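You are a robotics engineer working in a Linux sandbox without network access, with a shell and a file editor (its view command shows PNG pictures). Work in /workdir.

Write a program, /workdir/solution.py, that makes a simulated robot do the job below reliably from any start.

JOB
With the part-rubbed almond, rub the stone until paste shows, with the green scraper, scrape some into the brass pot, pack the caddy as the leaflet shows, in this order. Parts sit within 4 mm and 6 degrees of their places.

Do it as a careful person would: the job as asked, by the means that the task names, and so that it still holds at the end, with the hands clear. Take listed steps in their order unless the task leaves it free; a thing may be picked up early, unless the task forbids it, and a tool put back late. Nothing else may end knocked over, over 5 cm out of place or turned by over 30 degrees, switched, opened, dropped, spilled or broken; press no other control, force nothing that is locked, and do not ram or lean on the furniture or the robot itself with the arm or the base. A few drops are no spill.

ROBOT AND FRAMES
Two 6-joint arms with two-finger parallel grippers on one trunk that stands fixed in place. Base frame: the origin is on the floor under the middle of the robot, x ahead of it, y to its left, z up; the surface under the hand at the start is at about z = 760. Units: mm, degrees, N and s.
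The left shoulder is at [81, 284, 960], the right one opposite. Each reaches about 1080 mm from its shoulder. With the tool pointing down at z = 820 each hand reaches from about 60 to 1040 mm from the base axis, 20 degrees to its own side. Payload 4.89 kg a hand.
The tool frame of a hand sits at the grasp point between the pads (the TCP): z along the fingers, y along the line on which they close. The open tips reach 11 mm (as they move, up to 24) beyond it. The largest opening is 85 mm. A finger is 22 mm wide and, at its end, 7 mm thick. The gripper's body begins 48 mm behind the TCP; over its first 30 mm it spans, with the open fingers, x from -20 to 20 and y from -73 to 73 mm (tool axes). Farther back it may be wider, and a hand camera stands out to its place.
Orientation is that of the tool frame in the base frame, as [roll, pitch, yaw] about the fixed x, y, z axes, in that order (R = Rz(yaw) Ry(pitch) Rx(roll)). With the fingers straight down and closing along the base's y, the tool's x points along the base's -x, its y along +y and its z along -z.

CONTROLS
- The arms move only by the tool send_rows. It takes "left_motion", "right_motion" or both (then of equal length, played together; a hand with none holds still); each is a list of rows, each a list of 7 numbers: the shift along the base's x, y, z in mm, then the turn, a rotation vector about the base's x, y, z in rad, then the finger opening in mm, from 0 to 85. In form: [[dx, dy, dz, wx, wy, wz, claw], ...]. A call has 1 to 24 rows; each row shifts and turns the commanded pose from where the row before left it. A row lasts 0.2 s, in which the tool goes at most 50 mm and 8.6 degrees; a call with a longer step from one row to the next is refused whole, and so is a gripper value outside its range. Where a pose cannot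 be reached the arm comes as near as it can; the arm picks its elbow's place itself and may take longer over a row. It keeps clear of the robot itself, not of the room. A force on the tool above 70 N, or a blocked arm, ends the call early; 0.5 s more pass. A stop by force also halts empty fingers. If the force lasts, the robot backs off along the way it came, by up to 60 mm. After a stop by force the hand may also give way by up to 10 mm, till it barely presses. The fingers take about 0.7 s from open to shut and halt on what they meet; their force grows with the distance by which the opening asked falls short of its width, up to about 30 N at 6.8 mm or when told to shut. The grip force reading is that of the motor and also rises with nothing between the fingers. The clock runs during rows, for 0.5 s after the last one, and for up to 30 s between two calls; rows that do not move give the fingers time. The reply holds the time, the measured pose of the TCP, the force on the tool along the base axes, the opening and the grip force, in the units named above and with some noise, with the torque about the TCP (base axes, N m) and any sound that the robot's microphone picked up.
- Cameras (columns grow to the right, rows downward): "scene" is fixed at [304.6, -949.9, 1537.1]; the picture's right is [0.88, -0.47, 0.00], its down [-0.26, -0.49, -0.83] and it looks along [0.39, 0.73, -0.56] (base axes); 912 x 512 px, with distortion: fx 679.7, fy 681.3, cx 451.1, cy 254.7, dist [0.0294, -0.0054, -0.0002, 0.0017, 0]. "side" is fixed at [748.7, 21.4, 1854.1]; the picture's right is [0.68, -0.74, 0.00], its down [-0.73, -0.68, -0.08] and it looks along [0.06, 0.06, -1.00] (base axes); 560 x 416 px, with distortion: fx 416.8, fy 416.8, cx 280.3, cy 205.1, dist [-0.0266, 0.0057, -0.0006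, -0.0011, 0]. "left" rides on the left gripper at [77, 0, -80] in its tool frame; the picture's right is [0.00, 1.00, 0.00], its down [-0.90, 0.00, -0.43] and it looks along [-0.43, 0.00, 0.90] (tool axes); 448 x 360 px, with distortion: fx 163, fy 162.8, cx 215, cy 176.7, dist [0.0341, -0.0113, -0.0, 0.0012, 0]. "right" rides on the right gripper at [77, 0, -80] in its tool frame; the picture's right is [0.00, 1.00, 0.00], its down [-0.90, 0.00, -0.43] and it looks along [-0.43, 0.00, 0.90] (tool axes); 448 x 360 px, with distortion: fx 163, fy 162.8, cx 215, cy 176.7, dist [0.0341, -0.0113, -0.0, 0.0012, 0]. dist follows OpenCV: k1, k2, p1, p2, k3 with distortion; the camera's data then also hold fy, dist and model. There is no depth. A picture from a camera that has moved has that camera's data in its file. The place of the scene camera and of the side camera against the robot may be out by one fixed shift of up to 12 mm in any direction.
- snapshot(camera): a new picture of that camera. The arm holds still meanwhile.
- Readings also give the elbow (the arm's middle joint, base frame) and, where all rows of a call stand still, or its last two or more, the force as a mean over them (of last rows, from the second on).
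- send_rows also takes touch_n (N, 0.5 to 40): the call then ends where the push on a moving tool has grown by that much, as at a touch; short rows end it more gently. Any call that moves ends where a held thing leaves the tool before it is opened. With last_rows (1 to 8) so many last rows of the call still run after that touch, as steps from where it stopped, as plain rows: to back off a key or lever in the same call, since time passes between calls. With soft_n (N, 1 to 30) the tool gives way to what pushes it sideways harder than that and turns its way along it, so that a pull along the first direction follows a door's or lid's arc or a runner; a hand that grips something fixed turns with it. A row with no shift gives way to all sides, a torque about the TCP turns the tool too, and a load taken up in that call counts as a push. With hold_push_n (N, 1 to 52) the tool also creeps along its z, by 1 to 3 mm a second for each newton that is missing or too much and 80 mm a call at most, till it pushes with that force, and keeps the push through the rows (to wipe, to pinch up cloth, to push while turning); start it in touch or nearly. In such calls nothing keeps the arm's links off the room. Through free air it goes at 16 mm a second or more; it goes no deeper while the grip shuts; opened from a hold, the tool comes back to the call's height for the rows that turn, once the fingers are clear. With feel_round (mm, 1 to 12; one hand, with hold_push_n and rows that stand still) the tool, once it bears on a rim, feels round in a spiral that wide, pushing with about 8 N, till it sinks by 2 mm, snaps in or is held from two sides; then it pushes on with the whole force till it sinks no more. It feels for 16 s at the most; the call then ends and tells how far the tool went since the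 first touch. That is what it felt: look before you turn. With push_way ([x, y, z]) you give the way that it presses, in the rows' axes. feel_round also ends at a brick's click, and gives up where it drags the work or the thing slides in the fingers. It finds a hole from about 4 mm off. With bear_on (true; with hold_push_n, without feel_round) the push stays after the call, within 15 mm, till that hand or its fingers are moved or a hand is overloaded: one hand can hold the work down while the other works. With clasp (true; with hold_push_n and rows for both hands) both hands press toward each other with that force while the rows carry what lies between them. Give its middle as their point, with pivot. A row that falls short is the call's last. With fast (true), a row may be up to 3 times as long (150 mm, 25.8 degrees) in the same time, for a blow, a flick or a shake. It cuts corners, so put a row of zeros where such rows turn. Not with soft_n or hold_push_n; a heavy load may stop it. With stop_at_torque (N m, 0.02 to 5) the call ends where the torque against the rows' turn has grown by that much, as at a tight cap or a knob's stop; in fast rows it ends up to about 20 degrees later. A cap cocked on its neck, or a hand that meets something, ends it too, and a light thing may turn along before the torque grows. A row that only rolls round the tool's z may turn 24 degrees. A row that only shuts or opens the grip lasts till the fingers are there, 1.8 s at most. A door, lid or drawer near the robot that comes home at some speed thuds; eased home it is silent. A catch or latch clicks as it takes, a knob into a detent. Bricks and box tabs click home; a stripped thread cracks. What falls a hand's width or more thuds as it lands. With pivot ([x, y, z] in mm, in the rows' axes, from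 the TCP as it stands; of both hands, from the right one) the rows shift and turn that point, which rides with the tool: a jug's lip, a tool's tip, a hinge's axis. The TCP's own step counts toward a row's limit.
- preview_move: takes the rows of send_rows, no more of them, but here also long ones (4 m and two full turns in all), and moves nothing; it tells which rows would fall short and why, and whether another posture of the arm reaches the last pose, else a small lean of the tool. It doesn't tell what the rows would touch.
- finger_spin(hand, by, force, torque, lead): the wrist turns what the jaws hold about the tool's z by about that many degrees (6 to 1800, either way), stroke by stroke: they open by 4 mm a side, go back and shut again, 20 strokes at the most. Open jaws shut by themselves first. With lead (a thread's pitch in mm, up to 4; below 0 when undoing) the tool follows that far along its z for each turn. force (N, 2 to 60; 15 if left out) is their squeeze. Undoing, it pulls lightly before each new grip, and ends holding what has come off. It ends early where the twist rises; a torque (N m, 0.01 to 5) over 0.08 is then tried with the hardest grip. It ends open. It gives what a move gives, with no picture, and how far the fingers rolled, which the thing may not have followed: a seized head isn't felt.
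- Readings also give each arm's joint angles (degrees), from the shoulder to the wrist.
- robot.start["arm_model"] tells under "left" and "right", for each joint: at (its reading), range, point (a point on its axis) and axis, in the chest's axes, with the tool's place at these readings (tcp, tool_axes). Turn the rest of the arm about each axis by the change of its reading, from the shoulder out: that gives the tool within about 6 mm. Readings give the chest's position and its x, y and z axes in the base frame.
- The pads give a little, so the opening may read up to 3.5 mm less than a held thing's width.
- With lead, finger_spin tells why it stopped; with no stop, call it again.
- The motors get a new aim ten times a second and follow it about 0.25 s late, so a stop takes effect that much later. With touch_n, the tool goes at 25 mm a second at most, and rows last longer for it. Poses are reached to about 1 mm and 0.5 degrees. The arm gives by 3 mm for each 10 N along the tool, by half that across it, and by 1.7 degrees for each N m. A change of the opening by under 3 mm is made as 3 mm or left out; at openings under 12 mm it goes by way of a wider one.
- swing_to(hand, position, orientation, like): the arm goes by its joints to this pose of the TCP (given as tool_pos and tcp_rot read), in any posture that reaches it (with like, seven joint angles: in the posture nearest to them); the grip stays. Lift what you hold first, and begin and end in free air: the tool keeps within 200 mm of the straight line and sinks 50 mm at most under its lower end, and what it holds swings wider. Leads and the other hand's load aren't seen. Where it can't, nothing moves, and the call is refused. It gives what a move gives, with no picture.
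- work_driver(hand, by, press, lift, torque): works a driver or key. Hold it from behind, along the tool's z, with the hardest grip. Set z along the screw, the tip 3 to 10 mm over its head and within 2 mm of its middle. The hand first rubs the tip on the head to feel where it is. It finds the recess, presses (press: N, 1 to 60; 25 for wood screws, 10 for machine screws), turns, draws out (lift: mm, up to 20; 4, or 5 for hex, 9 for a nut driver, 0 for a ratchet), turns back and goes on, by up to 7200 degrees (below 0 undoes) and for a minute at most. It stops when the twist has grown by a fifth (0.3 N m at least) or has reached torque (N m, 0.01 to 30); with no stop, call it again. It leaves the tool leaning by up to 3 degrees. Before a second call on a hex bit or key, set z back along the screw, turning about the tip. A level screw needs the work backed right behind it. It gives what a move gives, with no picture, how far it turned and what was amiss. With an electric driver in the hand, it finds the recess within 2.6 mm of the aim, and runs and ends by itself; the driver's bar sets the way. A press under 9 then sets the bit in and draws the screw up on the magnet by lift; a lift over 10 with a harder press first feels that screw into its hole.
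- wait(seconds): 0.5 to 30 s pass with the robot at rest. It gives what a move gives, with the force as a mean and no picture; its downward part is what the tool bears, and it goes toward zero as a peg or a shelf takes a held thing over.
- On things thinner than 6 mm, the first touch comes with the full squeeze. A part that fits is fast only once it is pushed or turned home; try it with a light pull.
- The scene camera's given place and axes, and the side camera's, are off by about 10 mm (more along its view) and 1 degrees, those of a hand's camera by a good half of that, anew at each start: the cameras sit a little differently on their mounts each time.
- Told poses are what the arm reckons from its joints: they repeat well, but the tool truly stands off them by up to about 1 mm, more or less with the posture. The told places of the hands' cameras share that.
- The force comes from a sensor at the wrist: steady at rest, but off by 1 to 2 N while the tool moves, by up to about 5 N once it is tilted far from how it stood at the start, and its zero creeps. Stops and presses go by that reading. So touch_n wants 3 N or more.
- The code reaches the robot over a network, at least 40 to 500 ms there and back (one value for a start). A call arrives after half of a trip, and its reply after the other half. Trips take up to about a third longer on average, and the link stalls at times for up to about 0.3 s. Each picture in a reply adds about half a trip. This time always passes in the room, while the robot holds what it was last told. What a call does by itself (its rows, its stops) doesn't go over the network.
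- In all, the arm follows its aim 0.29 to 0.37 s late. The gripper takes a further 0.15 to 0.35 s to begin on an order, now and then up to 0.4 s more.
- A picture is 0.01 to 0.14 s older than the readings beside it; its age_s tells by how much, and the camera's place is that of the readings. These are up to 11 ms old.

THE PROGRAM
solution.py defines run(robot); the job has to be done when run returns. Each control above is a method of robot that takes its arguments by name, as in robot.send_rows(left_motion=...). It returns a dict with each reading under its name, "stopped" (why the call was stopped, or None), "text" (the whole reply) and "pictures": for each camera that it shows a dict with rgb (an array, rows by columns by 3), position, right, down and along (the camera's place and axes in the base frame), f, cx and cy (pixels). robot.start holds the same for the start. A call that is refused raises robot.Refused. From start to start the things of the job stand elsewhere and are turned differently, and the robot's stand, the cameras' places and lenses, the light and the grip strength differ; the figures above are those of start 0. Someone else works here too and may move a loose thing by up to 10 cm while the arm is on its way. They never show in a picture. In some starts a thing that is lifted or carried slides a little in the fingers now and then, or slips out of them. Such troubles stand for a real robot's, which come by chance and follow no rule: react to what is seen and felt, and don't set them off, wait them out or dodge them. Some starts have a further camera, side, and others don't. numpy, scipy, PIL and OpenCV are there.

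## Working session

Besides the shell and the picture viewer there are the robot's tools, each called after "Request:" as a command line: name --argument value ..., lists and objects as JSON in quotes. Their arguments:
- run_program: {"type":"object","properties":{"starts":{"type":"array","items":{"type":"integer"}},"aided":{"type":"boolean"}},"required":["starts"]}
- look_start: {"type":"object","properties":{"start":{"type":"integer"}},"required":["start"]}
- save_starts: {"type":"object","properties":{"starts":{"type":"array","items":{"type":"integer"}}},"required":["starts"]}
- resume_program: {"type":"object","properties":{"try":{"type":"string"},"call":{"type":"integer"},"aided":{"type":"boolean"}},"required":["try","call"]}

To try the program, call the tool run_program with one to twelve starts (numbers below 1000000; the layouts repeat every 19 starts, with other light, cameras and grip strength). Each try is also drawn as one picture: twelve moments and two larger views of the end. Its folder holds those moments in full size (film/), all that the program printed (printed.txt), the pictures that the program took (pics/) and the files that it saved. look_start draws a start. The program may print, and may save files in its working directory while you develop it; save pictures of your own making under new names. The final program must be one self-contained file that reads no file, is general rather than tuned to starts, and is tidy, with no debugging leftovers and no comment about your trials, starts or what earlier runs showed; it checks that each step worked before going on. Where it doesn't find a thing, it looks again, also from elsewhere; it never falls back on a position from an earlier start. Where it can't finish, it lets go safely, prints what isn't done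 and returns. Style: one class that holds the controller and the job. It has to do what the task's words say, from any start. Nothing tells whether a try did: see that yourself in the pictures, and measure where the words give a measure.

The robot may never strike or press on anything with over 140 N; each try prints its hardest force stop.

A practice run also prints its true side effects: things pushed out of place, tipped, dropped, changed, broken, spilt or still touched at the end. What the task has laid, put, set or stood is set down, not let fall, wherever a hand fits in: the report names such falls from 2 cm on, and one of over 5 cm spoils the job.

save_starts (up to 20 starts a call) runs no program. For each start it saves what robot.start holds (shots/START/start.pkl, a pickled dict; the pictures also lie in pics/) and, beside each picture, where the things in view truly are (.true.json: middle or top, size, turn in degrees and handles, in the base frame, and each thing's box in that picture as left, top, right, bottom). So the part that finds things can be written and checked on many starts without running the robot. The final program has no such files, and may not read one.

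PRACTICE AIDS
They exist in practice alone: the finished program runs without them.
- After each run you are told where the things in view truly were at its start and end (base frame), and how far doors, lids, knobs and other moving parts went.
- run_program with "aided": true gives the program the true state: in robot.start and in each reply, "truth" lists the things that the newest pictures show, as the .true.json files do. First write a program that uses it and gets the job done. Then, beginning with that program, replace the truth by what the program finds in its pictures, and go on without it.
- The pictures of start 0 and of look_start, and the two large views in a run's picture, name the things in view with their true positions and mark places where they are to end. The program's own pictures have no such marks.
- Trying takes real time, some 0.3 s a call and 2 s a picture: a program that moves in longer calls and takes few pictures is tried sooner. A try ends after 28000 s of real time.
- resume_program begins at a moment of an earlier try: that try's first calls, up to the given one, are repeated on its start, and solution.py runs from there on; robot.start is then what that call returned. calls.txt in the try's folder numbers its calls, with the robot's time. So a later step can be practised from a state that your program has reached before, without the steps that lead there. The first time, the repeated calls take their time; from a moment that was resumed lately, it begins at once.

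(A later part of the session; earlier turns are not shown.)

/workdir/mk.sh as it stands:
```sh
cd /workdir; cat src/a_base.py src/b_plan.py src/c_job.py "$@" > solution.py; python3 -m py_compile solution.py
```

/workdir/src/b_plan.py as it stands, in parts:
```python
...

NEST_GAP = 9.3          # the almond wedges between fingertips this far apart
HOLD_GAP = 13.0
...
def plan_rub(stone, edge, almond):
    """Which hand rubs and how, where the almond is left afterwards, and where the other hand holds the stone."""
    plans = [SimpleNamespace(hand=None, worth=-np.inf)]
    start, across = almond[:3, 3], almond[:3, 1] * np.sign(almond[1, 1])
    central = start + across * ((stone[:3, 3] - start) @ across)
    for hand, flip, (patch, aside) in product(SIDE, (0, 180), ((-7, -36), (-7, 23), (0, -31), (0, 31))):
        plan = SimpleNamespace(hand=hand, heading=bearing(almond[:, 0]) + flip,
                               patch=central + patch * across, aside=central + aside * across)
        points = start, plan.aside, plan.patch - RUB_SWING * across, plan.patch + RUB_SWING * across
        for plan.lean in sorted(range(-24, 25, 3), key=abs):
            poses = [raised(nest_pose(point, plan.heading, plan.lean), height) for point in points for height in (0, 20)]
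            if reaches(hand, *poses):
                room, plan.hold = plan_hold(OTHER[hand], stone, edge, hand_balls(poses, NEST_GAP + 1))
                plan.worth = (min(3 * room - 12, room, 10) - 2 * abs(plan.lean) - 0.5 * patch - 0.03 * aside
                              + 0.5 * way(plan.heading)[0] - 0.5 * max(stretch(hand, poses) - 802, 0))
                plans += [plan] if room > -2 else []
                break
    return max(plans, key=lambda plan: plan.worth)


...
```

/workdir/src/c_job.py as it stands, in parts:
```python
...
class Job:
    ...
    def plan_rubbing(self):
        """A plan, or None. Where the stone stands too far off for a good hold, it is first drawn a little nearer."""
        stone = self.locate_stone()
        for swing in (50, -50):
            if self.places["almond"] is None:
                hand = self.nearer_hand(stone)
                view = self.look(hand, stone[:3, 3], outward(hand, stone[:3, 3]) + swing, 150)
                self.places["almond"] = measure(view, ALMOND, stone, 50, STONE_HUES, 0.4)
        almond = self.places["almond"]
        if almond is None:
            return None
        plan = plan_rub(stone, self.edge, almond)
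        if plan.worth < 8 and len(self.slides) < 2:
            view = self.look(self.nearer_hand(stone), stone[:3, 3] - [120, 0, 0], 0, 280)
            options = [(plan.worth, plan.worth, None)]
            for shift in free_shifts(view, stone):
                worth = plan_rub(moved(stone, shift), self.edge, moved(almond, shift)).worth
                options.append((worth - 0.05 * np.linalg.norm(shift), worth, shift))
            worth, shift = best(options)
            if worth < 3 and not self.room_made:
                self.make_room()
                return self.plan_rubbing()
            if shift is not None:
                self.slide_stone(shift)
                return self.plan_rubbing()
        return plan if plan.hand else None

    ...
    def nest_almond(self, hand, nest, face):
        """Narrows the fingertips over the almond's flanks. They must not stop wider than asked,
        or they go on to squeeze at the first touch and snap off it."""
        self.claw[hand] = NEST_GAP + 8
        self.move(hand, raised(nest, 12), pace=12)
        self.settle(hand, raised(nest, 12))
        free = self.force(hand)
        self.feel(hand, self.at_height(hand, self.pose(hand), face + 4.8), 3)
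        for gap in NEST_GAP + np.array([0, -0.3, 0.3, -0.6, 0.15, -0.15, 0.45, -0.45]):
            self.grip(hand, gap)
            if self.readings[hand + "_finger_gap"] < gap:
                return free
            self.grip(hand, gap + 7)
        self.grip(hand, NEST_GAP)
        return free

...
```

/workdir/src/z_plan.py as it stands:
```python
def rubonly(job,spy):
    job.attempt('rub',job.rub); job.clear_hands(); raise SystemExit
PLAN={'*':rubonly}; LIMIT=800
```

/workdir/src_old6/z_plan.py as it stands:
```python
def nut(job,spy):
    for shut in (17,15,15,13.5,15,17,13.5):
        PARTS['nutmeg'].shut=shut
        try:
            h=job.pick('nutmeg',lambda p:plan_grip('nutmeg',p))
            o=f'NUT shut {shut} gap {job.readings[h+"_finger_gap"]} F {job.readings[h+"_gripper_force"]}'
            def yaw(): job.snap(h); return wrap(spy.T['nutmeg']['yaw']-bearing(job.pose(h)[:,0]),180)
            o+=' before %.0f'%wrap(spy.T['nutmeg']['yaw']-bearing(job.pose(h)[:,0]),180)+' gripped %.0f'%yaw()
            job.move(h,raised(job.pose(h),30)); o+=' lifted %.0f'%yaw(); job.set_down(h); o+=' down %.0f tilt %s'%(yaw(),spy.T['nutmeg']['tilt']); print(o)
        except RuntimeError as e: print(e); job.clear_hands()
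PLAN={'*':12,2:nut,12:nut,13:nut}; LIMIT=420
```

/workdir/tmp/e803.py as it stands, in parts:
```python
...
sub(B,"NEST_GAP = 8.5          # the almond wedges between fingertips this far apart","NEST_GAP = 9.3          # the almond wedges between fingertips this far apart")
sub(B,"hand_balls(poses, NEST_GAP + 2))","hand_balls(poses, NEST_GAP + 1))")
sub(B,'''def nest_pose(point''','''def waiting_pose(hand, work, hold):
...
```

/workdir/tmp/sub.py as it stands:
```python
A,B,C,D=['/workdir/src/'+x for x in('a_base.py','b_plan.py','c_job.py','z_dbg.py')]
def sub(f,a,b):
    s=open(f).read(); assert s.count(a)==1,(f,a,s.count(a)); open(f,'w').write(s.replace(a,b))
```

Request:
run_program --starts '[101,102,103,104,107,109,110,114]' --aided true

```text
start 101: the program ran to its end; ended at 410 s after 170 calls; force stops 0; side effects: none; picture: runs/054_start101/film.png
truly, at the start (base frame, mm): part-rubbed almond middle [886.0, -241.0, 779.0], turned 152.0 degrees; rubbing stone middle [887.0, -227.0, 769.0], turned -86.0 degrees; green scraper middle [631.0, -20.0, 767.0], turned -6.0 degrees; brass pot middle [791.0, -370.0, 773.0], turned -94.0 degrees; teak caddy middle [604.0, -221.0, 769.0], turned -60.0 degrees; face-pack spatula middle [614.0, -547.0, 764.0], turned 13.0 degrees; sandalwood stick middle [644.0, 42.0, 768.0], turned -158.0 degrees; turmeric root middle [692.0, 118.0, 767.0], turned -23.0 degrees; nutmeg middle [660.0, 177.0, 769.0], turned -11.0 degrees; pot lid middle [628.0, -462.0, 773.0], turned -88.0 degrees; small steel bowl middle [795.0, -486.0, 775.0], turned -94.0 degrees; almond middle [775.0, -14.0, 764.0], turned -54.0 degrees; right table drawer middle [623.0, -534.0, 645.0], slid to 0.0 (shut 0.0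, open 300.0); almond middle [790.0, 132.0, 764.0], turned 26.0 degrees; fluted steel plate middle [887.0, -220.0, 771.0], turned -86.0 degrees; almond middle [814.0, 48.0, 768.0], turned 101.0 degrees
truly, at the end (base frame, mm): part-rubbed almond middle [876.0, -260.0, 779.0], turned 152.0 degrees; rubbing stone middle [888.0, -227.0, 769.0], turned -86.0 degrees; green scraper middle [631.0, -20.0, 767.0], turned -6.0 degrees; brass pot middle [791.0, -370.0, 773.0], turned -94.0 degrees; teak caddy middle [604.0, -221.0, 769.0], turned -60.0 degrees; face-pack spatula middle [614.0, -547.0, 764.0], turned 13.0 degrees; sandalwood stick middle [644.0, 42.0, 768.0], turned -158.0 degrees; turmeric root middle [692.0, 118.0, 767.0], turned -23.0 degrees; nutmeg middle [660.0, 177.0, 769.0], turned -11.0 degrees; pot lid middle [628.0, -462.0, 773.0], turned -88.0 degrees; right table drawer middle [623.0, -534.0, 645.0], slid to 0.0 (shut 0.0, open 300.0); small steel bowl middle [795.0, -486.0, 775.0], turned -94.0 degrees; teaspoon middle [796.0, -616.0, 767.0], turned -8.0 degrees; lid middle [836.0, -704.0, 800.0], turned -94.0 degrees; little glass jar middle [836.0, -704.0, 781.0], turned -94.0 degrees
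truly, parts that move: right table drawer slides from 0 (shut) to 300 (open) mm: 0 at the start, 0 to 0 on the way, 0 at the end

start 102: the program ran to its end; ended at 763 s after 366 calls; force stops 0; side effects: none; picture: runs/054_start102/film.png
truly, at the start (base frame, mm): part-rubbed almond middle [909.0, -246.0, 779.0], turned 129.0 degrees; rubbing stone middle [916.0, -234.0, 769.0], turned -109.0 degrees; green scraper middle [667.0, 4.0, 767.0], turned -3.0 degrees; brass pot middle [844.0, -373.0, 773.0], turned -104.0 degrees; teak caddy middle [655.0, -200.0, 769.0], turned -127.0 degrees; face-pack spatula middle [645.0, -519.0, 764.0], turned -169.0 degrees; sandalwood stick middle [694.0, 57.0, 768.0], turned 150.0 degrees; turmeric root middle [708.0, 131.0, 767.0], turned 19.0 degrees; nutmeg middle [736.0, 189.0, 769.0], turned -18.0 degrees; pot lid middle [703.0, -422.0, 773.0], turned -95.0 degrees; almond middle [854.0, 142.0, 764.0], turned 24.0 degrees; almond middle [833.0, -4.0, 764.0], turned -56.0 degrees; almond middle [875.0, 57.0, 768.0], turned 99.0 degrees; wide steel bowl middle [890.0, 52.0, 776.0], turned -96.0 degrees; almond middle [894.0, 67.0, 768.0], turned 74.0 degrees; almond middle [888.0, 38.0, 768.0], turned -76.0 degrees
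truly, at the end (base frame, mm): part-rubbed almond middle [863.0, -118.0, 779.0], turned 142.0 degrees; rubbing stone middle [899.0, -101.0, 769.0], turned -122.0 degrees; green scraper middle [667.0, 4.0, 767.0], turned -3.0 degrees; brass pot middle [919.0, -421.0, 773.0], turned -101.0 degrees; teak caddy middle [655.0, -200.0, 769.0], turned -127.0 degrees; face-pack spatula middle [645.0, -519.0, 764.0], turned -169.0 degrees; sandalwood stick middle [694.0, 57.0, 768.0], turned 150.0 degrees; turmeric root middle [708.0, 131.0, 767.0], turned 19.0 degrees; nutmeg middle [736.0, 189.0, 769.0], turned -18.0 degrees; pot lid middle [703.0, -422.0, 773.0], turned -95.0 degrees; right table drawer middle [658.0, -516.0, 645.0], slid to 0.0 (shut 0.0, open 300.0); small steel bowl middle [831.0, -475.0, 775.0], turned -96.0 degrees; teaspoon middle [827.0, -606.0, 767.0], turned -10.0 degrees
truly, parts that move: right table drawer slides from 0 (shut) to 300 (open) mm: 0 at the start, 0 to 0 on the way, 0 at the end
Trying to rub: the almond does not stay between the fingertips
Trying to rub: the almond does not lie as it was left
Trying to rub: the fingertips stand on top of the almond

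start 103: the program ran to its end; ended at 469 s after 179 calls; force stops 0; side effects: none; picture: runs/054_start103/film.png
truly, at the start (base frame, mm): part-rubbed almond middle [933.0, -2.0, 779.0], turned 143.0 degrees; rubbing stone middle [937.0, 12.0, 769.0], turned -95.0 degrees; green scraper middle [657.0, 200.0, 767.0], turned 0.0 degrees; brass pot middle [809.0, -135.0, 773.0], turned -100.0 degrees; teak caddy middle [676.0, -18.0, 769.0], turned -84.0 degrees; face-pack spatula middle [683.0, -356.0, 764.0], turned -155.0 degrees; sandalwood stick middle [701.0, 253.0, 768.0], turned 10.0 degrees; turmeric root middle [731.0, 310.0, 767.0], turned -33.0 degrees; nutmeg middle [716.0, 366.0, 769.0], turned 0.0 degrees; pot lid middle [685.0, -228.0, 773.0], turned -97.0 degrees; almond middle [829.0, 337.0, 764.0], turned 29.0 degrees; almond middle [856.0, 253.0, 768.0], turned 104.0 degrees; almond middle [875.0, 265.0, 768.0], turned 79.0 degrees; wide steel bowl middle [872.0, 250.0, 776.0], turned -91.0 degrees; almond middle [820.0, 190.0, 764.0], turned -51.0 degrees; almond middle [871.0, 236.0, 768.0], turned -71.0 degrees
truly, at the end (base frame, mm): part-rubbed almond middle [857.0, -60.0, 779.0], turned 148.0 degrees; rubbing stone middle [870.0, -26.0, 769.0], turned -95.0 degrees; green scraper middle [657.0, 200.0, 767.0], turned 0.0 degrees; brass pot middle [809.0, -135.0, 773.0], turned -100.0 degrees; teak caddy middle [676.0, -18.0, 769.0], turned -84.0 degrees; face-pack spatula middle [683.0, -356.0, 764.0], turned -155.0 degrees; sandalwood stick middle [701.0, 253.0, 768.0], turned 10.0 degrees; turmeric root middle [731.0, 310.0, 767.0], turned -33.0 degrees; nutmeg middle [716.0, 366.0, 769.0], turned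 0.0 degrees; pot lid middle [685.0, -228.0, 773.0], turned -97.0 degrees

start 104: the program ran to its end; ended at 419 s after 147 calls; force stops 0; side effects: none; picture: runs/054_start104/film.png
truly, at the start (base frame, mm): part-rubbed almond middle [919.0, -46.0, 779.0], turned 133.0 degrees; rubbing stone middle [925.0, -33.0, 769.0], turned -105.0 degrees; green scraper middle [709.0, 105.0, 767.0], turned 167.0 degrees; brass pot middle [870.0, -246.0, 773.0], turned -111.0 degrees; teak caddy middle [686.0, -113.0, 769.0], turned -89.0 degrees; face-pack spatula middle [744.0, -419.0, 764.0], turned -29.0 degrees; sandalwood stick middle [700.0, 181.0, 768.0], turned 14.0 degrees; turmeric root middle [737.0, 249.0, 767.0], turned -12.0 degrees; nutmeg middle [734.0, 316.0, 769.0], turned -8.0 degrees; pot lid middle [731.0, -322.0, 773.0], turned -83.0 degrees; almond middle [830.0, 132.0, 764.0], turned -49.0 degrees; almond middle [833.0, 280.0, 764.0], turned 31.0 degrees; almond middle [864.0, 197.0, 768.0], turned 106.0 degrees; wide steel bowl middle [879.0, 194.0, 776.0], turned -89.0 degrees; almond middle [880.0, 180.0, 768.0], turned -69.0 degrees; almond middle [882.0, 210.0, 768.0], turned 81.0 degrees
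truly, at the end (base frame, mm): part-rubbed almond middle [859.0, -89.0, 779.0], turned 138.0 degrees; rubbing stone middle [880.0, -60.0, 769.0], turned -105.0 degrees; green scraper middle [709.0, 105.0, 767.0], turned 167.0 degrees; brass pot middle [870.0, -246.0, 773.0], turned -111.0 degrees; teak caddy middle [686.0, -113.0, 769.0], turned -89.0 degrees; face-pack spatula middle [744.0, -419.0, 764.0], turned -29.0 degrees; sandalwood stick middle [700.0, 181.0, 768.0], turned 14.0 degrees; turmeric root middle [737.0, 249.0, 767.0], turned -12.0 degrees; nutmeg middle [734.0, 316.0, 769.0], turned -8.0 degrees; pot lid middle [731.0, -322.0, 773.0], turned -83.0 degrees

start 107: the program ran to its end; ended at 364 s after 139 calls; force stops 0; side effects: none; picture: runs/054_start107/film.png
truly, at the start (base frame, mm): part-rubbed almond middle [806.0, -218.0, 779.0], turned 145.0 degrees; rubbing stone middle [809.0, -204.0, 769.0], turned -93.0 degrees; green scraper middle [518.0, 16.0, 767.0], turned 95.0 degrees; brass pot middle [716.0, -367.0, 773.0], turned -85.0 degrees; teak caddy middle [561.0, -224.0, 769.0], turned -99.0 degrees; face-pack spatula middle [527.0, -519.0, 764.0], turned 95.0 degrees; sandalwood stick middle [608.0, 44.0, 768.0], turned 6.0 degrees; turmeric root middle [605.0, 128.0, 767.0], turned -15.0 degrees; nutmeg middle [582.0, 177.0, 769.0], turned 13.0 degrees; pot lid middle [620.0, -447.0, 773.0], turned -91.0 degrees; almond middle [711.0, 151.0, 764.0], turned 28.0 degrees; almond middle [756.0, 79.0, 768.0], turned 78.0 degrees; almond middle [737.0, 67.0, 768.0], turned 103.0 degrees; wide steel bowl middle [753.0, 63.0, 776.0], turned -92.0 degrees; almond middle [773.0, 62.0, 768.0], turned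 -87.0 degrees; almond middle [752.0, 49.0, 768.0], turned -72.0 degrees
truly, at the end (base frame, mm): part-rubbed almond middle [796.0, -237.0, 779.0], turned 149.0 degrees; rubbing stone middle [810.0, -204.0, 769.0], turned -92.0 degrees; green scraper middle [518.0, 16.0, 767.0], turned 95.0 degrees; brass pot middle [716.0, -367.0, 773.0], turned -85.0 degrees; teak caddy middle [561.0, -224.0, 769.0], turned -99.0 degrees; face-pack spatula middle [527.0, -519.0, 764.0], turned 95.0 degrees; sandalwood stick middle [608.0, 44.0, 768.0], turned 6.0 degrees; turmeric root middle [605.0, 128.0, 767.0], turned -15.0 degrees; nutmeg middle [582.0, 177.0, 769.0], turned 13.0 degrees; pot lid middle [620.0, -447.0, 773.0], turned -91.0 degrees; small steel bowl middle [735.0, -466.0, 775.0], turned -92.0 degrees; teaspoon middle [741.0, -597.0, 767.0], turned -6.0 degrees; lid middle [784.0, -683.0, 800.0], turned -92.0 degrees; little glass jar middle [784.0, -683.0, 781.0], turned -92.0 degrees; sponge middle [738.0, -842.0, 776.0]; hand mirror middle [758.0, 388.0, 766.0], turned -84.0 degrees

start 109: the program ran to its end; ended at 501 s after 237 calls; force stops 0; side effects: none; picture: runs/054_start109/film.png
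truly, at the start (base frame, mm): part-rubbed almond middle [924.0, -33.0, 779.0], turned 116.0 degrees; rubbing stone middle [934.0, -22.0, 769.0], turned -122.0 degrees; green scraper middle [645.0, 119.0, 767.0], turned 168.0 degrees; brass pot middle [808.0, -229.0, 773.0], turned -96.0 degrees; teak caddy middle [675.0, -73.0, 769.0], turned -89.0 degrees; face-pack spatula middle [703.0, -404.0, 764.0], turned 4.0 degrees; sandalwood stick middle [652.0, 184.0, 768.0], turned 178.0 degrees; turmeric root middle [688.0, 270.0, 767.0], turned 11.0 degrees; nutmeg middle [720.0, 310.0, 769.0], turned 12.0 degrees; pot lid middle [703.0, -315.0, 773.0], turned -95.0 degrees; small steel bowl middle [872.0, -322.0, 775.0], turned -88.0 degrees; teaspoon middle [886.0, -452.0, 767.0], turned -2.0 degrees; almond middle [811.0, 292.0, 764.0], turned 32.0 degrees; lid middle [933.0, -536.0, 800.0], turned -88.0 degrees; almond middle [810.0, 145.0, 764.0], turned -48.0 degrees; almond middle [843.0, 210.0, 768.0], turned 107.0 degrees
truly, at the end (base frame, mm): part-rubbed almond middle [839.0, -60.0, 779.0], turned 116.0 degrees; rubbing stone middle [895.0, -60.0, 769.0], turned -132.0 degrees; green scraper middle [645.0, 119.0, 767.0], turned 168.0 degrees; brass pot middle [808.0, -229.0, 773.0], turned -96.0 degrees; teak caddy middle [675.0, -73.0, 769.0], turned -89.0 degrees; face-pack spatula middle [703.0, -404.0, 764.0], turned 4.0 degrees; sandalwood stick middle [652.0, 184.0, 768.0], turned 178.0 degrees; turmeric root middle [688.0, 270.0, 767.0], turned 11.0 degrees; nutmeg middle [720.0, 310.0, 769.0], turned 12.0 degrees; pot lid middle [703.0, -315.0, 773.0], turned -95.0 degrees

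start 110: the program ran to its end; ended at 377 s after 135 calls; force stops 0; side effects: none; picture: runs/054_start110/film.png
truly, at the start (base frame, mm): part-rubbed almond middle [853.0, -51.0, 779.0], turned 141.0 degrees; rubbing stone middle [857.0, -37.0, 769.0], turned -97.0 degrees; green scraper middle [602.0, 102.0, 767.0], turned -179.0 degrees; brass pot middle [791.0, -257.0, 773.0], turned -93.0 degrees; teak caddy middle [673.0, -91.0, 769.0], turned -93.0 degrees; face-pack spatula middle [603.0, -411.0, 764.0], turned -61.0 degrees; sandalwood stick middle [693.0, 171.0, 768.0], turned 13.0 degrees; turmeric root middle [692.0, 232.0, 767.0], turned -21.0 degrees; nutmeg middle [677.0, 284.0, 769.0], turned -14.0 degrees; pot lid middle [631.0, -293.0, 773.0], turned -86.0 degrees; almond middle [774.0, 130.0, 764.0], turned -53.0 degrees; almond middle [812.0, 193.0, 768.0], turned 102.0 degrees; almond middle [787.0, 278.0, 764.0], turned 27.0 degrees; wide steel bowl middle [828.0, 189.0, 776.0], turned -93.0 degrees; almond middle [827.0, 175.0, 768.0], turned -73.0 degrees; almond middle [831.0, 205.0, 768.0], turned 77.0 degrees
truly, at the end (base frame, mm): part-rubbed almond middle [842.0, -71.0, 779.0], turned 144.0 degrees; rubbing stone middle [858.0, -37.0, 769.0], turned -97.0 degrees; green scraper middle [602.0, 102.0, 767.0], turned -179.0 degrees; brass pot middle [791.0, -257.0, 773.0], turned -93.0 degrees; teak caddy middle [673.0, -91.0, 769.0], turned -93.0 degrees; face-pack spatula middle [603.0, -411.0, 764.0], turned -61.0 degrees; sandalwood stick middle [693.0, 171.0, 768.0], turned 13.0 degrees; turmeric root middle [692.0, 232.0, 767.0], turned -21.0 degrees; nutmeg middle [677.0, 284.0, 769.0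], turned -14.0 degrees; pot lid middle [631.0, -293.0, 773.0], turned -86.0 degrees; sponge middle [801.0, -715.0, 776.0]; lid middle [848.0, -557.0, 800.0], turned -93.0 degrees; right table drawer middle [632.0, -392.0, 645.0], slid to 0.0 (shut 0.0, open 300.0); little glass jar middle [848.0, -557.0, 781.0], turned -93.0 degrees; teaspoon middle [807.0, -470.0, 767.0], turned -7.0 degrees
truly, parts that move: right table drawer slides from 0 (shut) to 300 (open) mm: 0 at the start, 0 to 0 on the way, 0 at the end

start 114: the program ran to its end; ended at 537 s after 232 calls; force stops 0; side effects: none; picture: runs/054_start114/film.png
truly, at the start (base frame, mm): part-rubbed almond middle [961.0, 70.0, 779.0], turned 171.0 degrees; rubbing stone middle [958.0, 85.0, 769.0], turned -67.0 degrees; green scraper middle [708.0, 241.0, 767.0], turned 0.0 degrees; brass pot middle [893.0, -111.0, 773.0], turned -72.0 degrees; teak caddy middle [707.0, 11.0, 769.0], turned -106.0 degrees; face-pack spatula middle [694.0, -299.0, 764.0], turned 83.0 degrees; sandalwood stick middle [670.0, 304.0, 768.0], turned 15.0 degrees; turmeric root middle [709.0, 369.0, 767.0], turned 26.0 degrees; nutmeg middle [697.0, 415.0, 769.0], turned -7.0 degrees; pot lid middle [798.0, -243.0, 773.0], turned -61.0 degrees; almond middle [832.0, 394.0, 764.0], turned 33.0 degrees; almond middle [833.0, 247.0, 764.0], turned -47.0 degrees; almond middle [865.0, 313.0, 768.0], turned 108.0 degrees; wide steel bowl middle [881.0, 310.0, 776.0], turned -87.0 degrees; almond middle [883.0, 326.0, 768.0], turned 83.0 degrees; almond middle [882.0, 296.0, 768.0], turned -67.0 degrees
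truly, at the end (base frame, mm): part-rubbed almond middle [911.0, 148.0, 779.0], turned -176.0 degrees; rubbing stone middle [909.0, 115.0, 769.0], turned -77.0 degrees; green scraper middle [708.0, 241.0, 767.0], turned 0.0 degrees; brass pot middle [893.0, -111.0, 773.0], turned -72.0 degrees; teak caddy middle [707.0, 11.0, 769.0], turned -106.0 degrees; face-pack spatula middle [694.0, -299.0, 764.0], turned 83.0 degrees; sandalwood stick middle [670.0, 304.0, 768.0], turned 15.0 degrees; turmeric root middle [709.0, 369.0, 767.0], turned 26.0 degrees; nutmeg middle [697.0, 415.0, 769.0], turned -7.0 degrees; pot lid middle [798.0, -243.0, 773.0], turned -61.0 degrees
```

```bash
cd /workdir/runs; cat > ../tmp/rb.py <<'E'
import re,glob,sys
for f in sorted(g for a in sys.argv[1:] for g in glob.glob('/workdir/runs/'+a+'/log.txt')):
    print(f.split('/')[-2]); rows=[]
    def flush(tag=''):
        global rows
        r=[x for x in rows if x[3]<11.9 and x[1][2]<807]
        if len(r)>2:
            k=len(r)-1
            while k and r[k-1][0]==r[k][0]-1: k-=1
            print(f'  {r[0][0]} redo{k} '+' '.join(f'{x[3]}/{x[1][2]-800:.1f}/{x[2][2]:.0f}' for x in (r[k:k+1]+r[k+2:-1:4]+r[-1:])),tag)
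        rows=[]
    for l in open(f):
        m=re.match(r'\s+(\d+) \[(.*?)\] \[(.*?)\] (\S+) (\S+)',l)
        if m: rows.append((int(m[1]),eval(m[2]),eval(m[3]),float(m[4]),float(m[5])))
        elif l.startswith('   almond'): flush(re.sub(r'foot.*tilt','t',l[13:-1]))
        elif 'plan' in l or 'FAIL' in l: flush(); print(l[:80].rstrip())
E
python3 ../tmp/rb.py 054_start102 054_start109 054_start114 054_start110
```

```text
054_start102
  plan right 0 131 14 [ 913.5 -232.2]
  40 redo1 7.9/4.5/0 9.2/2.8/2 10.0/1.6/4 10.0/1.8/4  [1.2 0.5] yaw 0.7 t 0 [ 914.2 -245.6] left 40
  57 redo0 8.4/3.8/0 8.8/2.9/2 10.3/1.3/6 10.8/0.9/4 10.8/0.8/5  [ 0.7 -0.1] yaw -0.5 t 0 [ 916.4 -247.6] left 36
  77 redo0 8.8/4.3/0 9.6/2.4/2 10.8/0.6/4 10.0/1.6/3  [0.7 0.4] yaw -4.7 t 0 [ 914.8 -244.2] left 28
  93 redo2 9.6/3.9/0 10.0/2.2/2 11.2/0.9/4  [0.4 0.1] yaw -1.0 t 0 [ 910.4 -242.2] left 25
  110 redo0 9.2/4.4/0 9.2/2.8/2 10.0/1.9/3  [ 1.1 -0.3] yaw -1.5 t 0 [ 910.5 -241. ] left 23
  123 redo2 8.8/4.7/0 9.2/2.6/1 10.8/1.4/3 10.8/1.2/4  [0.8 0.5] yaw -2.5 t 0 [ 906.8 -235.4] left 22
  142 redo0 8.8/5.4/0 8.8/3.1/1 10.0/1.8/5  [0.9 0.3] yaw -2.4 t 0 [ 904.9 -235.4] left 22
  155 redo0 9.2/4.5/1 9.6/2.5/2 10.3/1.5/5  [ 0.9 -0.2] yaw -3.6 t 0 [ 900.5 -229.8] left 21
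  169 redo1 7.9/4.0/0 8.8/3.0/3 9.2/2.6/3  [ 0.4 -0. ] yaw -2.2 t 0 [ 901.3 -229.3] left 21
  185 redo1 7.9/4.8/0 8.8/3.1/3 9.6/2.1/4  [-0.1 -0.4] yaw -5.7 t 0 [ 895.6 -224.3] left 20
  FAIL 197 the almond does not stay between the fingertips
  plan left 12 318 -9 [ 891.6 -117. ]
  plan left 12 318 -9 [ 891.6 -117. ]
  plan left 12 318 -9 [ 891.6 -117. ]
  plan left 12 318 -9 [ 891.6 -117. ]
  243 redo0 8.4/6.6/0 8.4/3.7/-0 8.4/1.9/-0 
  FAIL 253 the almond does not lie as it was left
  plan left 15 326 -17 [ 893.9 -107.1]
  FAIL 275 the fingertips stand on top of the almond
  plan right 0 140 2 [896.1 -97.5]
  295 redo3 7.9/4.4/0 8.8/3.3/3 9.6/2.3/5 9.6/2.3/3  [ 0.2 -0.1] yaw -1.2 t 0 [881.1 -95.2] left 20
  316 redo1 7.9/4.1/1 8.8/3.0/3 10.0/1.8/5 10.0/2.0/5 10.0/1.6/5  [0.3 0.3] yaw -0.7 t 0 [881.4 -95. ] left 16
  339 redo3 8.4/3.6/1 8.8/2.7/3 10.0/1.9/5 9.6/2.1/5 9.6/1.9/3  [0.7 0.9] yaw -9.4 t 0 [ 864.  -117.6] left 8
054_start109
  plan right 0 119 14 [871.4 -42.6]
  plan right 0 119 14 [871.4 -42.6]
  45 redo4 8.6/4.2/1 9.0/3.0/1 10.1/1.7/5 10.1/1.8/6  [ 2.1 -0.4] yaw 0.7 t 0 [868.8 -56. ] left 40
  69 redo0 8.6/4.6/1 9.0/3.3/2 9.8/1.9/5 10.1/1.7/5 10.1/1.5/6  [0.5 0.7] yaw -5.9 t 0 [872.9 -59. ] left 36
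  91 redo0 9.0/3.9/0 9.0/2.8/2 10.1/1.7/6 10.1/1.7/5  [ 1.  -0.4] yaw -4.1 t 0 [869.2 -54.1] left 28
  107 redo0 9.0/4.6/0 9.0/2.9/2 10.1/1.7/4 10.5/1.6/5 10.5/1.7/7  [1.4 0.1] yaw -4.8 t 0 [871.9 -60.1] left 24
  127 redo0 9.0/4.1/0 9.4/2.6/2 10.5/1.6/4 10.5/1.3/6  [1.  0.4] yaw -7.4 t 0 [871.9 -57.5] left 16
  144 redo1 8.6/4.5/-0 9.4/2.8/2 10.1/1.8/5  [ 1.1 -0.5] yaw -4.8 t 0 [869.3 -55.1] left 12
  160 redo1 8.2/4.8/-0 8.6/3.1/3 9.0/3.0/5 9.4/2.5/4  [ 0.6 -0. ] yaw -7.8 t 0 [866.3 -47.5] left 10
  178 redo1 8.6/4.8/-0 9.0/2.8/3 9.8/2.3/5  [ 1.1 -0.2] yaw -7.5 t 0 [863.5 -45. ] left 6
  193 redo2 9.4/4.2/-0 9.8/2.6/2 9.8/2.1/3  [0.2 0.3] yaw -6.9 t 0 [863.4 -43. ] left 4
  210 redo0 9.0/3.8/0 9.4/2.6/2 9.8/2.3/3  [ 1.4 -0. ] yaw -6.5 t 0 [862.8 -43.1] left 3
  222 redo0 8.6/4.1/0 9.4/2.8/3 9.4/2.4/4  [1.2 0.9] yaw -6.3 t 0 [840.3 -60.5] left 2
054_start110
  plan right 0 324 15 [853.9 -36.5]
  36 redo1 8.1/4.9/0 8.7/3.9/3 9.2/3.2/4 9.7/2.9/5  [ 1.4 -0.3] yaw 0.1 t 0 [856.9 -48. ] left 40
  55 redo1 8.1/5.3/-0 8.5/4.0/2 9.7/3.0/3 9.9/2.7/5 9.9/2.7/4  [ 0.7 -0.2] yaw -1.6 t 0 [857.5 -47.6] left 36
  75 redo5 8.5/4.9/0 8.7/3.8/2 9.7/2.8/4 9.7/2.7/5 9.7/2.8/3 9.9/2.4/3  [1.4 0.1] yaw -5.9 t 0 [859.3 -47.6] left 28
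  109 redo0 8.7/5.0/0 9.2/3.6/1 10.3/2.0/5 10.3/2.1/4 10.8/2.1/6 10.3/1.9/3  [0.1 1.4] yaw -11.7 t 0 [842.7 -69.8] left 14
054_start114
  plan left 0 353 10 [899.1 115.9]
  plan left 0 353 10 [899.1 115.9]
  44 redo2 9.6/5.0/0 10.1/2.9/1 11.5/1.6/0 11.5/0.9/0  [ 1.2 -0.3] yaw -0.5 t 0 [906.1 115.4] left 40
  64 redo1 7.9/5.2/0 8.9/3.7/2 10.1/2.7/3  [ 1.  -0.1] yaw -1.3 t 0 [909.  115.8] left 40
  80 redo0 8.9/5.4/0 9.1/3.5/1 10.8/2.0/3 11.3/1.2/3  [1.6 0. ] yaw -1.4 t 0 [910.6 114.9] left 38
  96 redo2 9.1/5.5/0 9.1/3.7/1 10.8/1.9/4 10.8/1.9/4  [ 1.1 -0.6] yaw -1.2 t 0 [908.  115.3] left 34
  115 redo0 8.9/5.3/1 9.1/3.3/2 10.8/1.7/4 10.8/1.9/3  [ 1.7 -0.6] yaw -1.2 t 0 [909.6 115.3] left 32
  132 redo0 9.1/5.2/0 9.6/3.1/1 10.8/1.7/3 11.5/0.1/3 11.5/1.7/-0  [0.5 0.2] yaw -4.0 t 0 [909.5 116.2] left 28
  152 redo3 7.9/4.7/0 8.9/3.4/3 10.1/2.6/4 10.1/2.8/4  [ 0.6 -0.5] yaw -4.0 t 0 [908.5 115.5] left 22
  175 redo0 8.9/4.9/-0 9.1/3.4/2 10.8/1.9/4 11.5/1.2/4 10.1/1.1/0  [-0.4  0.4] yaw 175.1 t 0 [909.4 116.7] left 18
  195 redo1 8.9/5.0/0 9.6/3.0/2 10.8/1.9/2 10.8/2.0/4  [-1.4  0.3] yaw 173.3 t 0 [908.4 115.8] left 12
  211 redo0 8.4/5.1/1 9.1/3.2/3 10.8/1.8/4 11.5/1.0/4 10.1/0.6/-0  [-0.5  0.1] yaw 174.2 t 0 [911.6 148. ] left 8
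```

```bash
cd /workdir/runs && awk '/^     77 /,/^     142 /' 054_start102/log.txt | cut -c1-125 | grep -v " 1[5-7]\.[0-9] 0\.[0-9] $"
```

```text
     77 [916.3, -248.1, 804.3] [-0.2, 0.3, 0.2] 8.8 0.1 
     78 [916.4, -247.2, 803.0] [0.0, 0.3, 0.8] 9.2 0.1 
     79 [916.7, -247.8, 802.4] [0.3, 0.5, 1.6] 9.6 0.9 
     80 [916.2, -247.7, 802.0] [-0.3, 0.2, 2.1] 10.0 1.6 
     81 [916.6, -247.2, 801.4] [-1.8, 0.0, 5.0] 10.3 2.8 
     82 [916.0, -244.3, 801.0] [1.4, 1.8, 3.5] 10.8 3.0 
     83 [914.5, -244.2, 800.6] [0.9, 2.0, 3.5] 10.8 4.1 
  !! 84 [] stopped in row 6 (right hand): the held thing left the tool; the commanded pose is now the measured one
     84 [916.9, -241.3, 801.6] [-0.6, -0.2, 2.6] 10.3 2.7 touch
     85 [914.7, -242.8, 801.9] [0.8, 0.9, 2.1] 10.0 1.1 
     86 [913.6, -243.4, 801.6] [0.8, 1.4, 3.1] 10.0 1.8 
   almond off [0.7 0.4] yaw -4.7 foot -0.2 tilt 0 [ 914.8 -244.2] left 28
     93 [915.0, -244.3, 803.9] [-0.2, 0.3, 0.5] 9.6 0.1 
     95 [915.1, -244.9, 804.6] [-0.4, 0.5, 0.1] 9.6 0.0 
     97 [915.1, -244.3, 803.9] [-0.2, 0.5, 0.0] 9.6 0.1 
     98 [914.8, -244.3, 803.2] [-0.3, 0.2, 0.3] 9.6 0.0 
     99 [914.5, -244.3, 802.2] [-0.4, 0.0, 1.9] 10.0 1.2 
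     100 [915.3, -244.2, 801.9] [-0.2, 0.0, 1.4] 10.0 0.8 
     101 [913.9, -243.2, 801.2] [1.0, 0.9, 4.6] 10.3 2.3 
     102 [913.9, -243.4, 801.4] [0.4, 0.9, 2.6] 10.3 2.3 
     103 [913.4, -243.7, 800.9] [0.3, 0.3, 3.8] 11.2 3.2 
   almond off [0.4 0.1] yaw -1.0 foot -0.2 tilt 0 [ 910.4 -242.2] left 25
     110 [910.2, -241.9, 804.4] [-0.1, 0.3, 0.3] 9.2 0.0 
     111 [910.7, -242.6, 803.7] [-0.1, 0.3, 0.6] 9.2 0.0 
     112 [910.0, -242.3, 802.8] [-0.9, 0.7, 1.9] 9.2 0.5 
     113 [912.0, -240.4, 802.4] [-0.5, 0.0, 1.7] 9.6 0.8 
     114 [913.7, -242.1, 801.9] [1.0, 1.9, 3.2] 10.0 1.8 
     115 [912.8, -243.0, 801.9] [0.9, 1.3, 3.2] 10.0 1.5 
     116 [912.4, -243.1, 800.1] [-0.2, 0.7, 0.0] 18.0 0.1 
     117 [912.5, -243.1, 812.4] [-0.1, 0.5, -0.5] 18.0 0.0 
   almond off [ 1.1 -0.3] yaw -1.5 foot -0.2 tilt 0 [ 910.5 -241. ] left 23
     121 [910.9, -240.9, 813.9] [-0.1, 0.3, 0.4] 18.0 0.1 
     122 [911.1, -241.6, 804.6] [-0.3, 0.4, 0.4] 18.0 0.1 
     123 [910.8, -241.5, 805.0] [-0.2, 0.3, 0.3] 9.6 0.1 
     125 [911.2, -241.0, 804.6] [-0.3, 0.2, 0.3] 9.6 0.1 
     127 [910.5, -240.9, 804.7] [0.0, 0.4, 0.2] 8.8 0.0 
     128 [911.0, -241.6, 803.2] [-0.1, 0.5, 0.1] 9.2 0.1 
     129 [910.2, -240.8, 802.6] [-0.1, 0.4, 1.2] 9.2 0.1 
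     130 [910.1, -240.6, 802.1] [0.8, 0.6, 3.1] 9.6 1.1 
     131 [911.1, -240.9, 801.7] [-0.7, 0.2, 3.3] 10.0 1.4 
     132 [913.4, -240.9, 801.6] [-0.1, 1.8, 6.6] 10.3 2.9 
     133 [914.0, -243.7, 801.4] [0.8, 1.8, 3.1] 10.8 3.0 
     134 [913.8, -244.2, 801.2] [0.8, -0.2, 4.0] 10.8 3.2 
   almond off [0.8 0.5] yaw -2.5 foot -0.2 tilt 0 [ 906.8 -235.4] left 22
     142 [907.4, -234.8, 805.4] [-0.3, 0.3, 0.4] 8.8 0.1 
```

```bash
cd /workdir/tmp && python3 - <<'E'
from sub import *
sub(B,"NEST_GAP = 9.3 ","NEST_GAP = 8.6 ")
sub(B,"NEST_GAP + 1))","NEST_GAP + 2))")
sub(C,"[0, -0.3, 0.3, -0.6, 0.15, -0.15, 0.45, -0.45]","[0, 0.3, -0.2, 0.15, 0.45, -0.1, 0.4, -0.3]")
sub(C,"if plan.worth < 8 and len(self.slides) < 2:","if plan.worth < (8 if self.patch is None else -2) and len(self.slides) < 3:")
E
cd .. && echo "PLAN={'*':'all'}; LIMIT=800" > src/z_plan.py && sh mk.sh src/z_dbg.py src/z_plan.py
```

```text
(no output)
```

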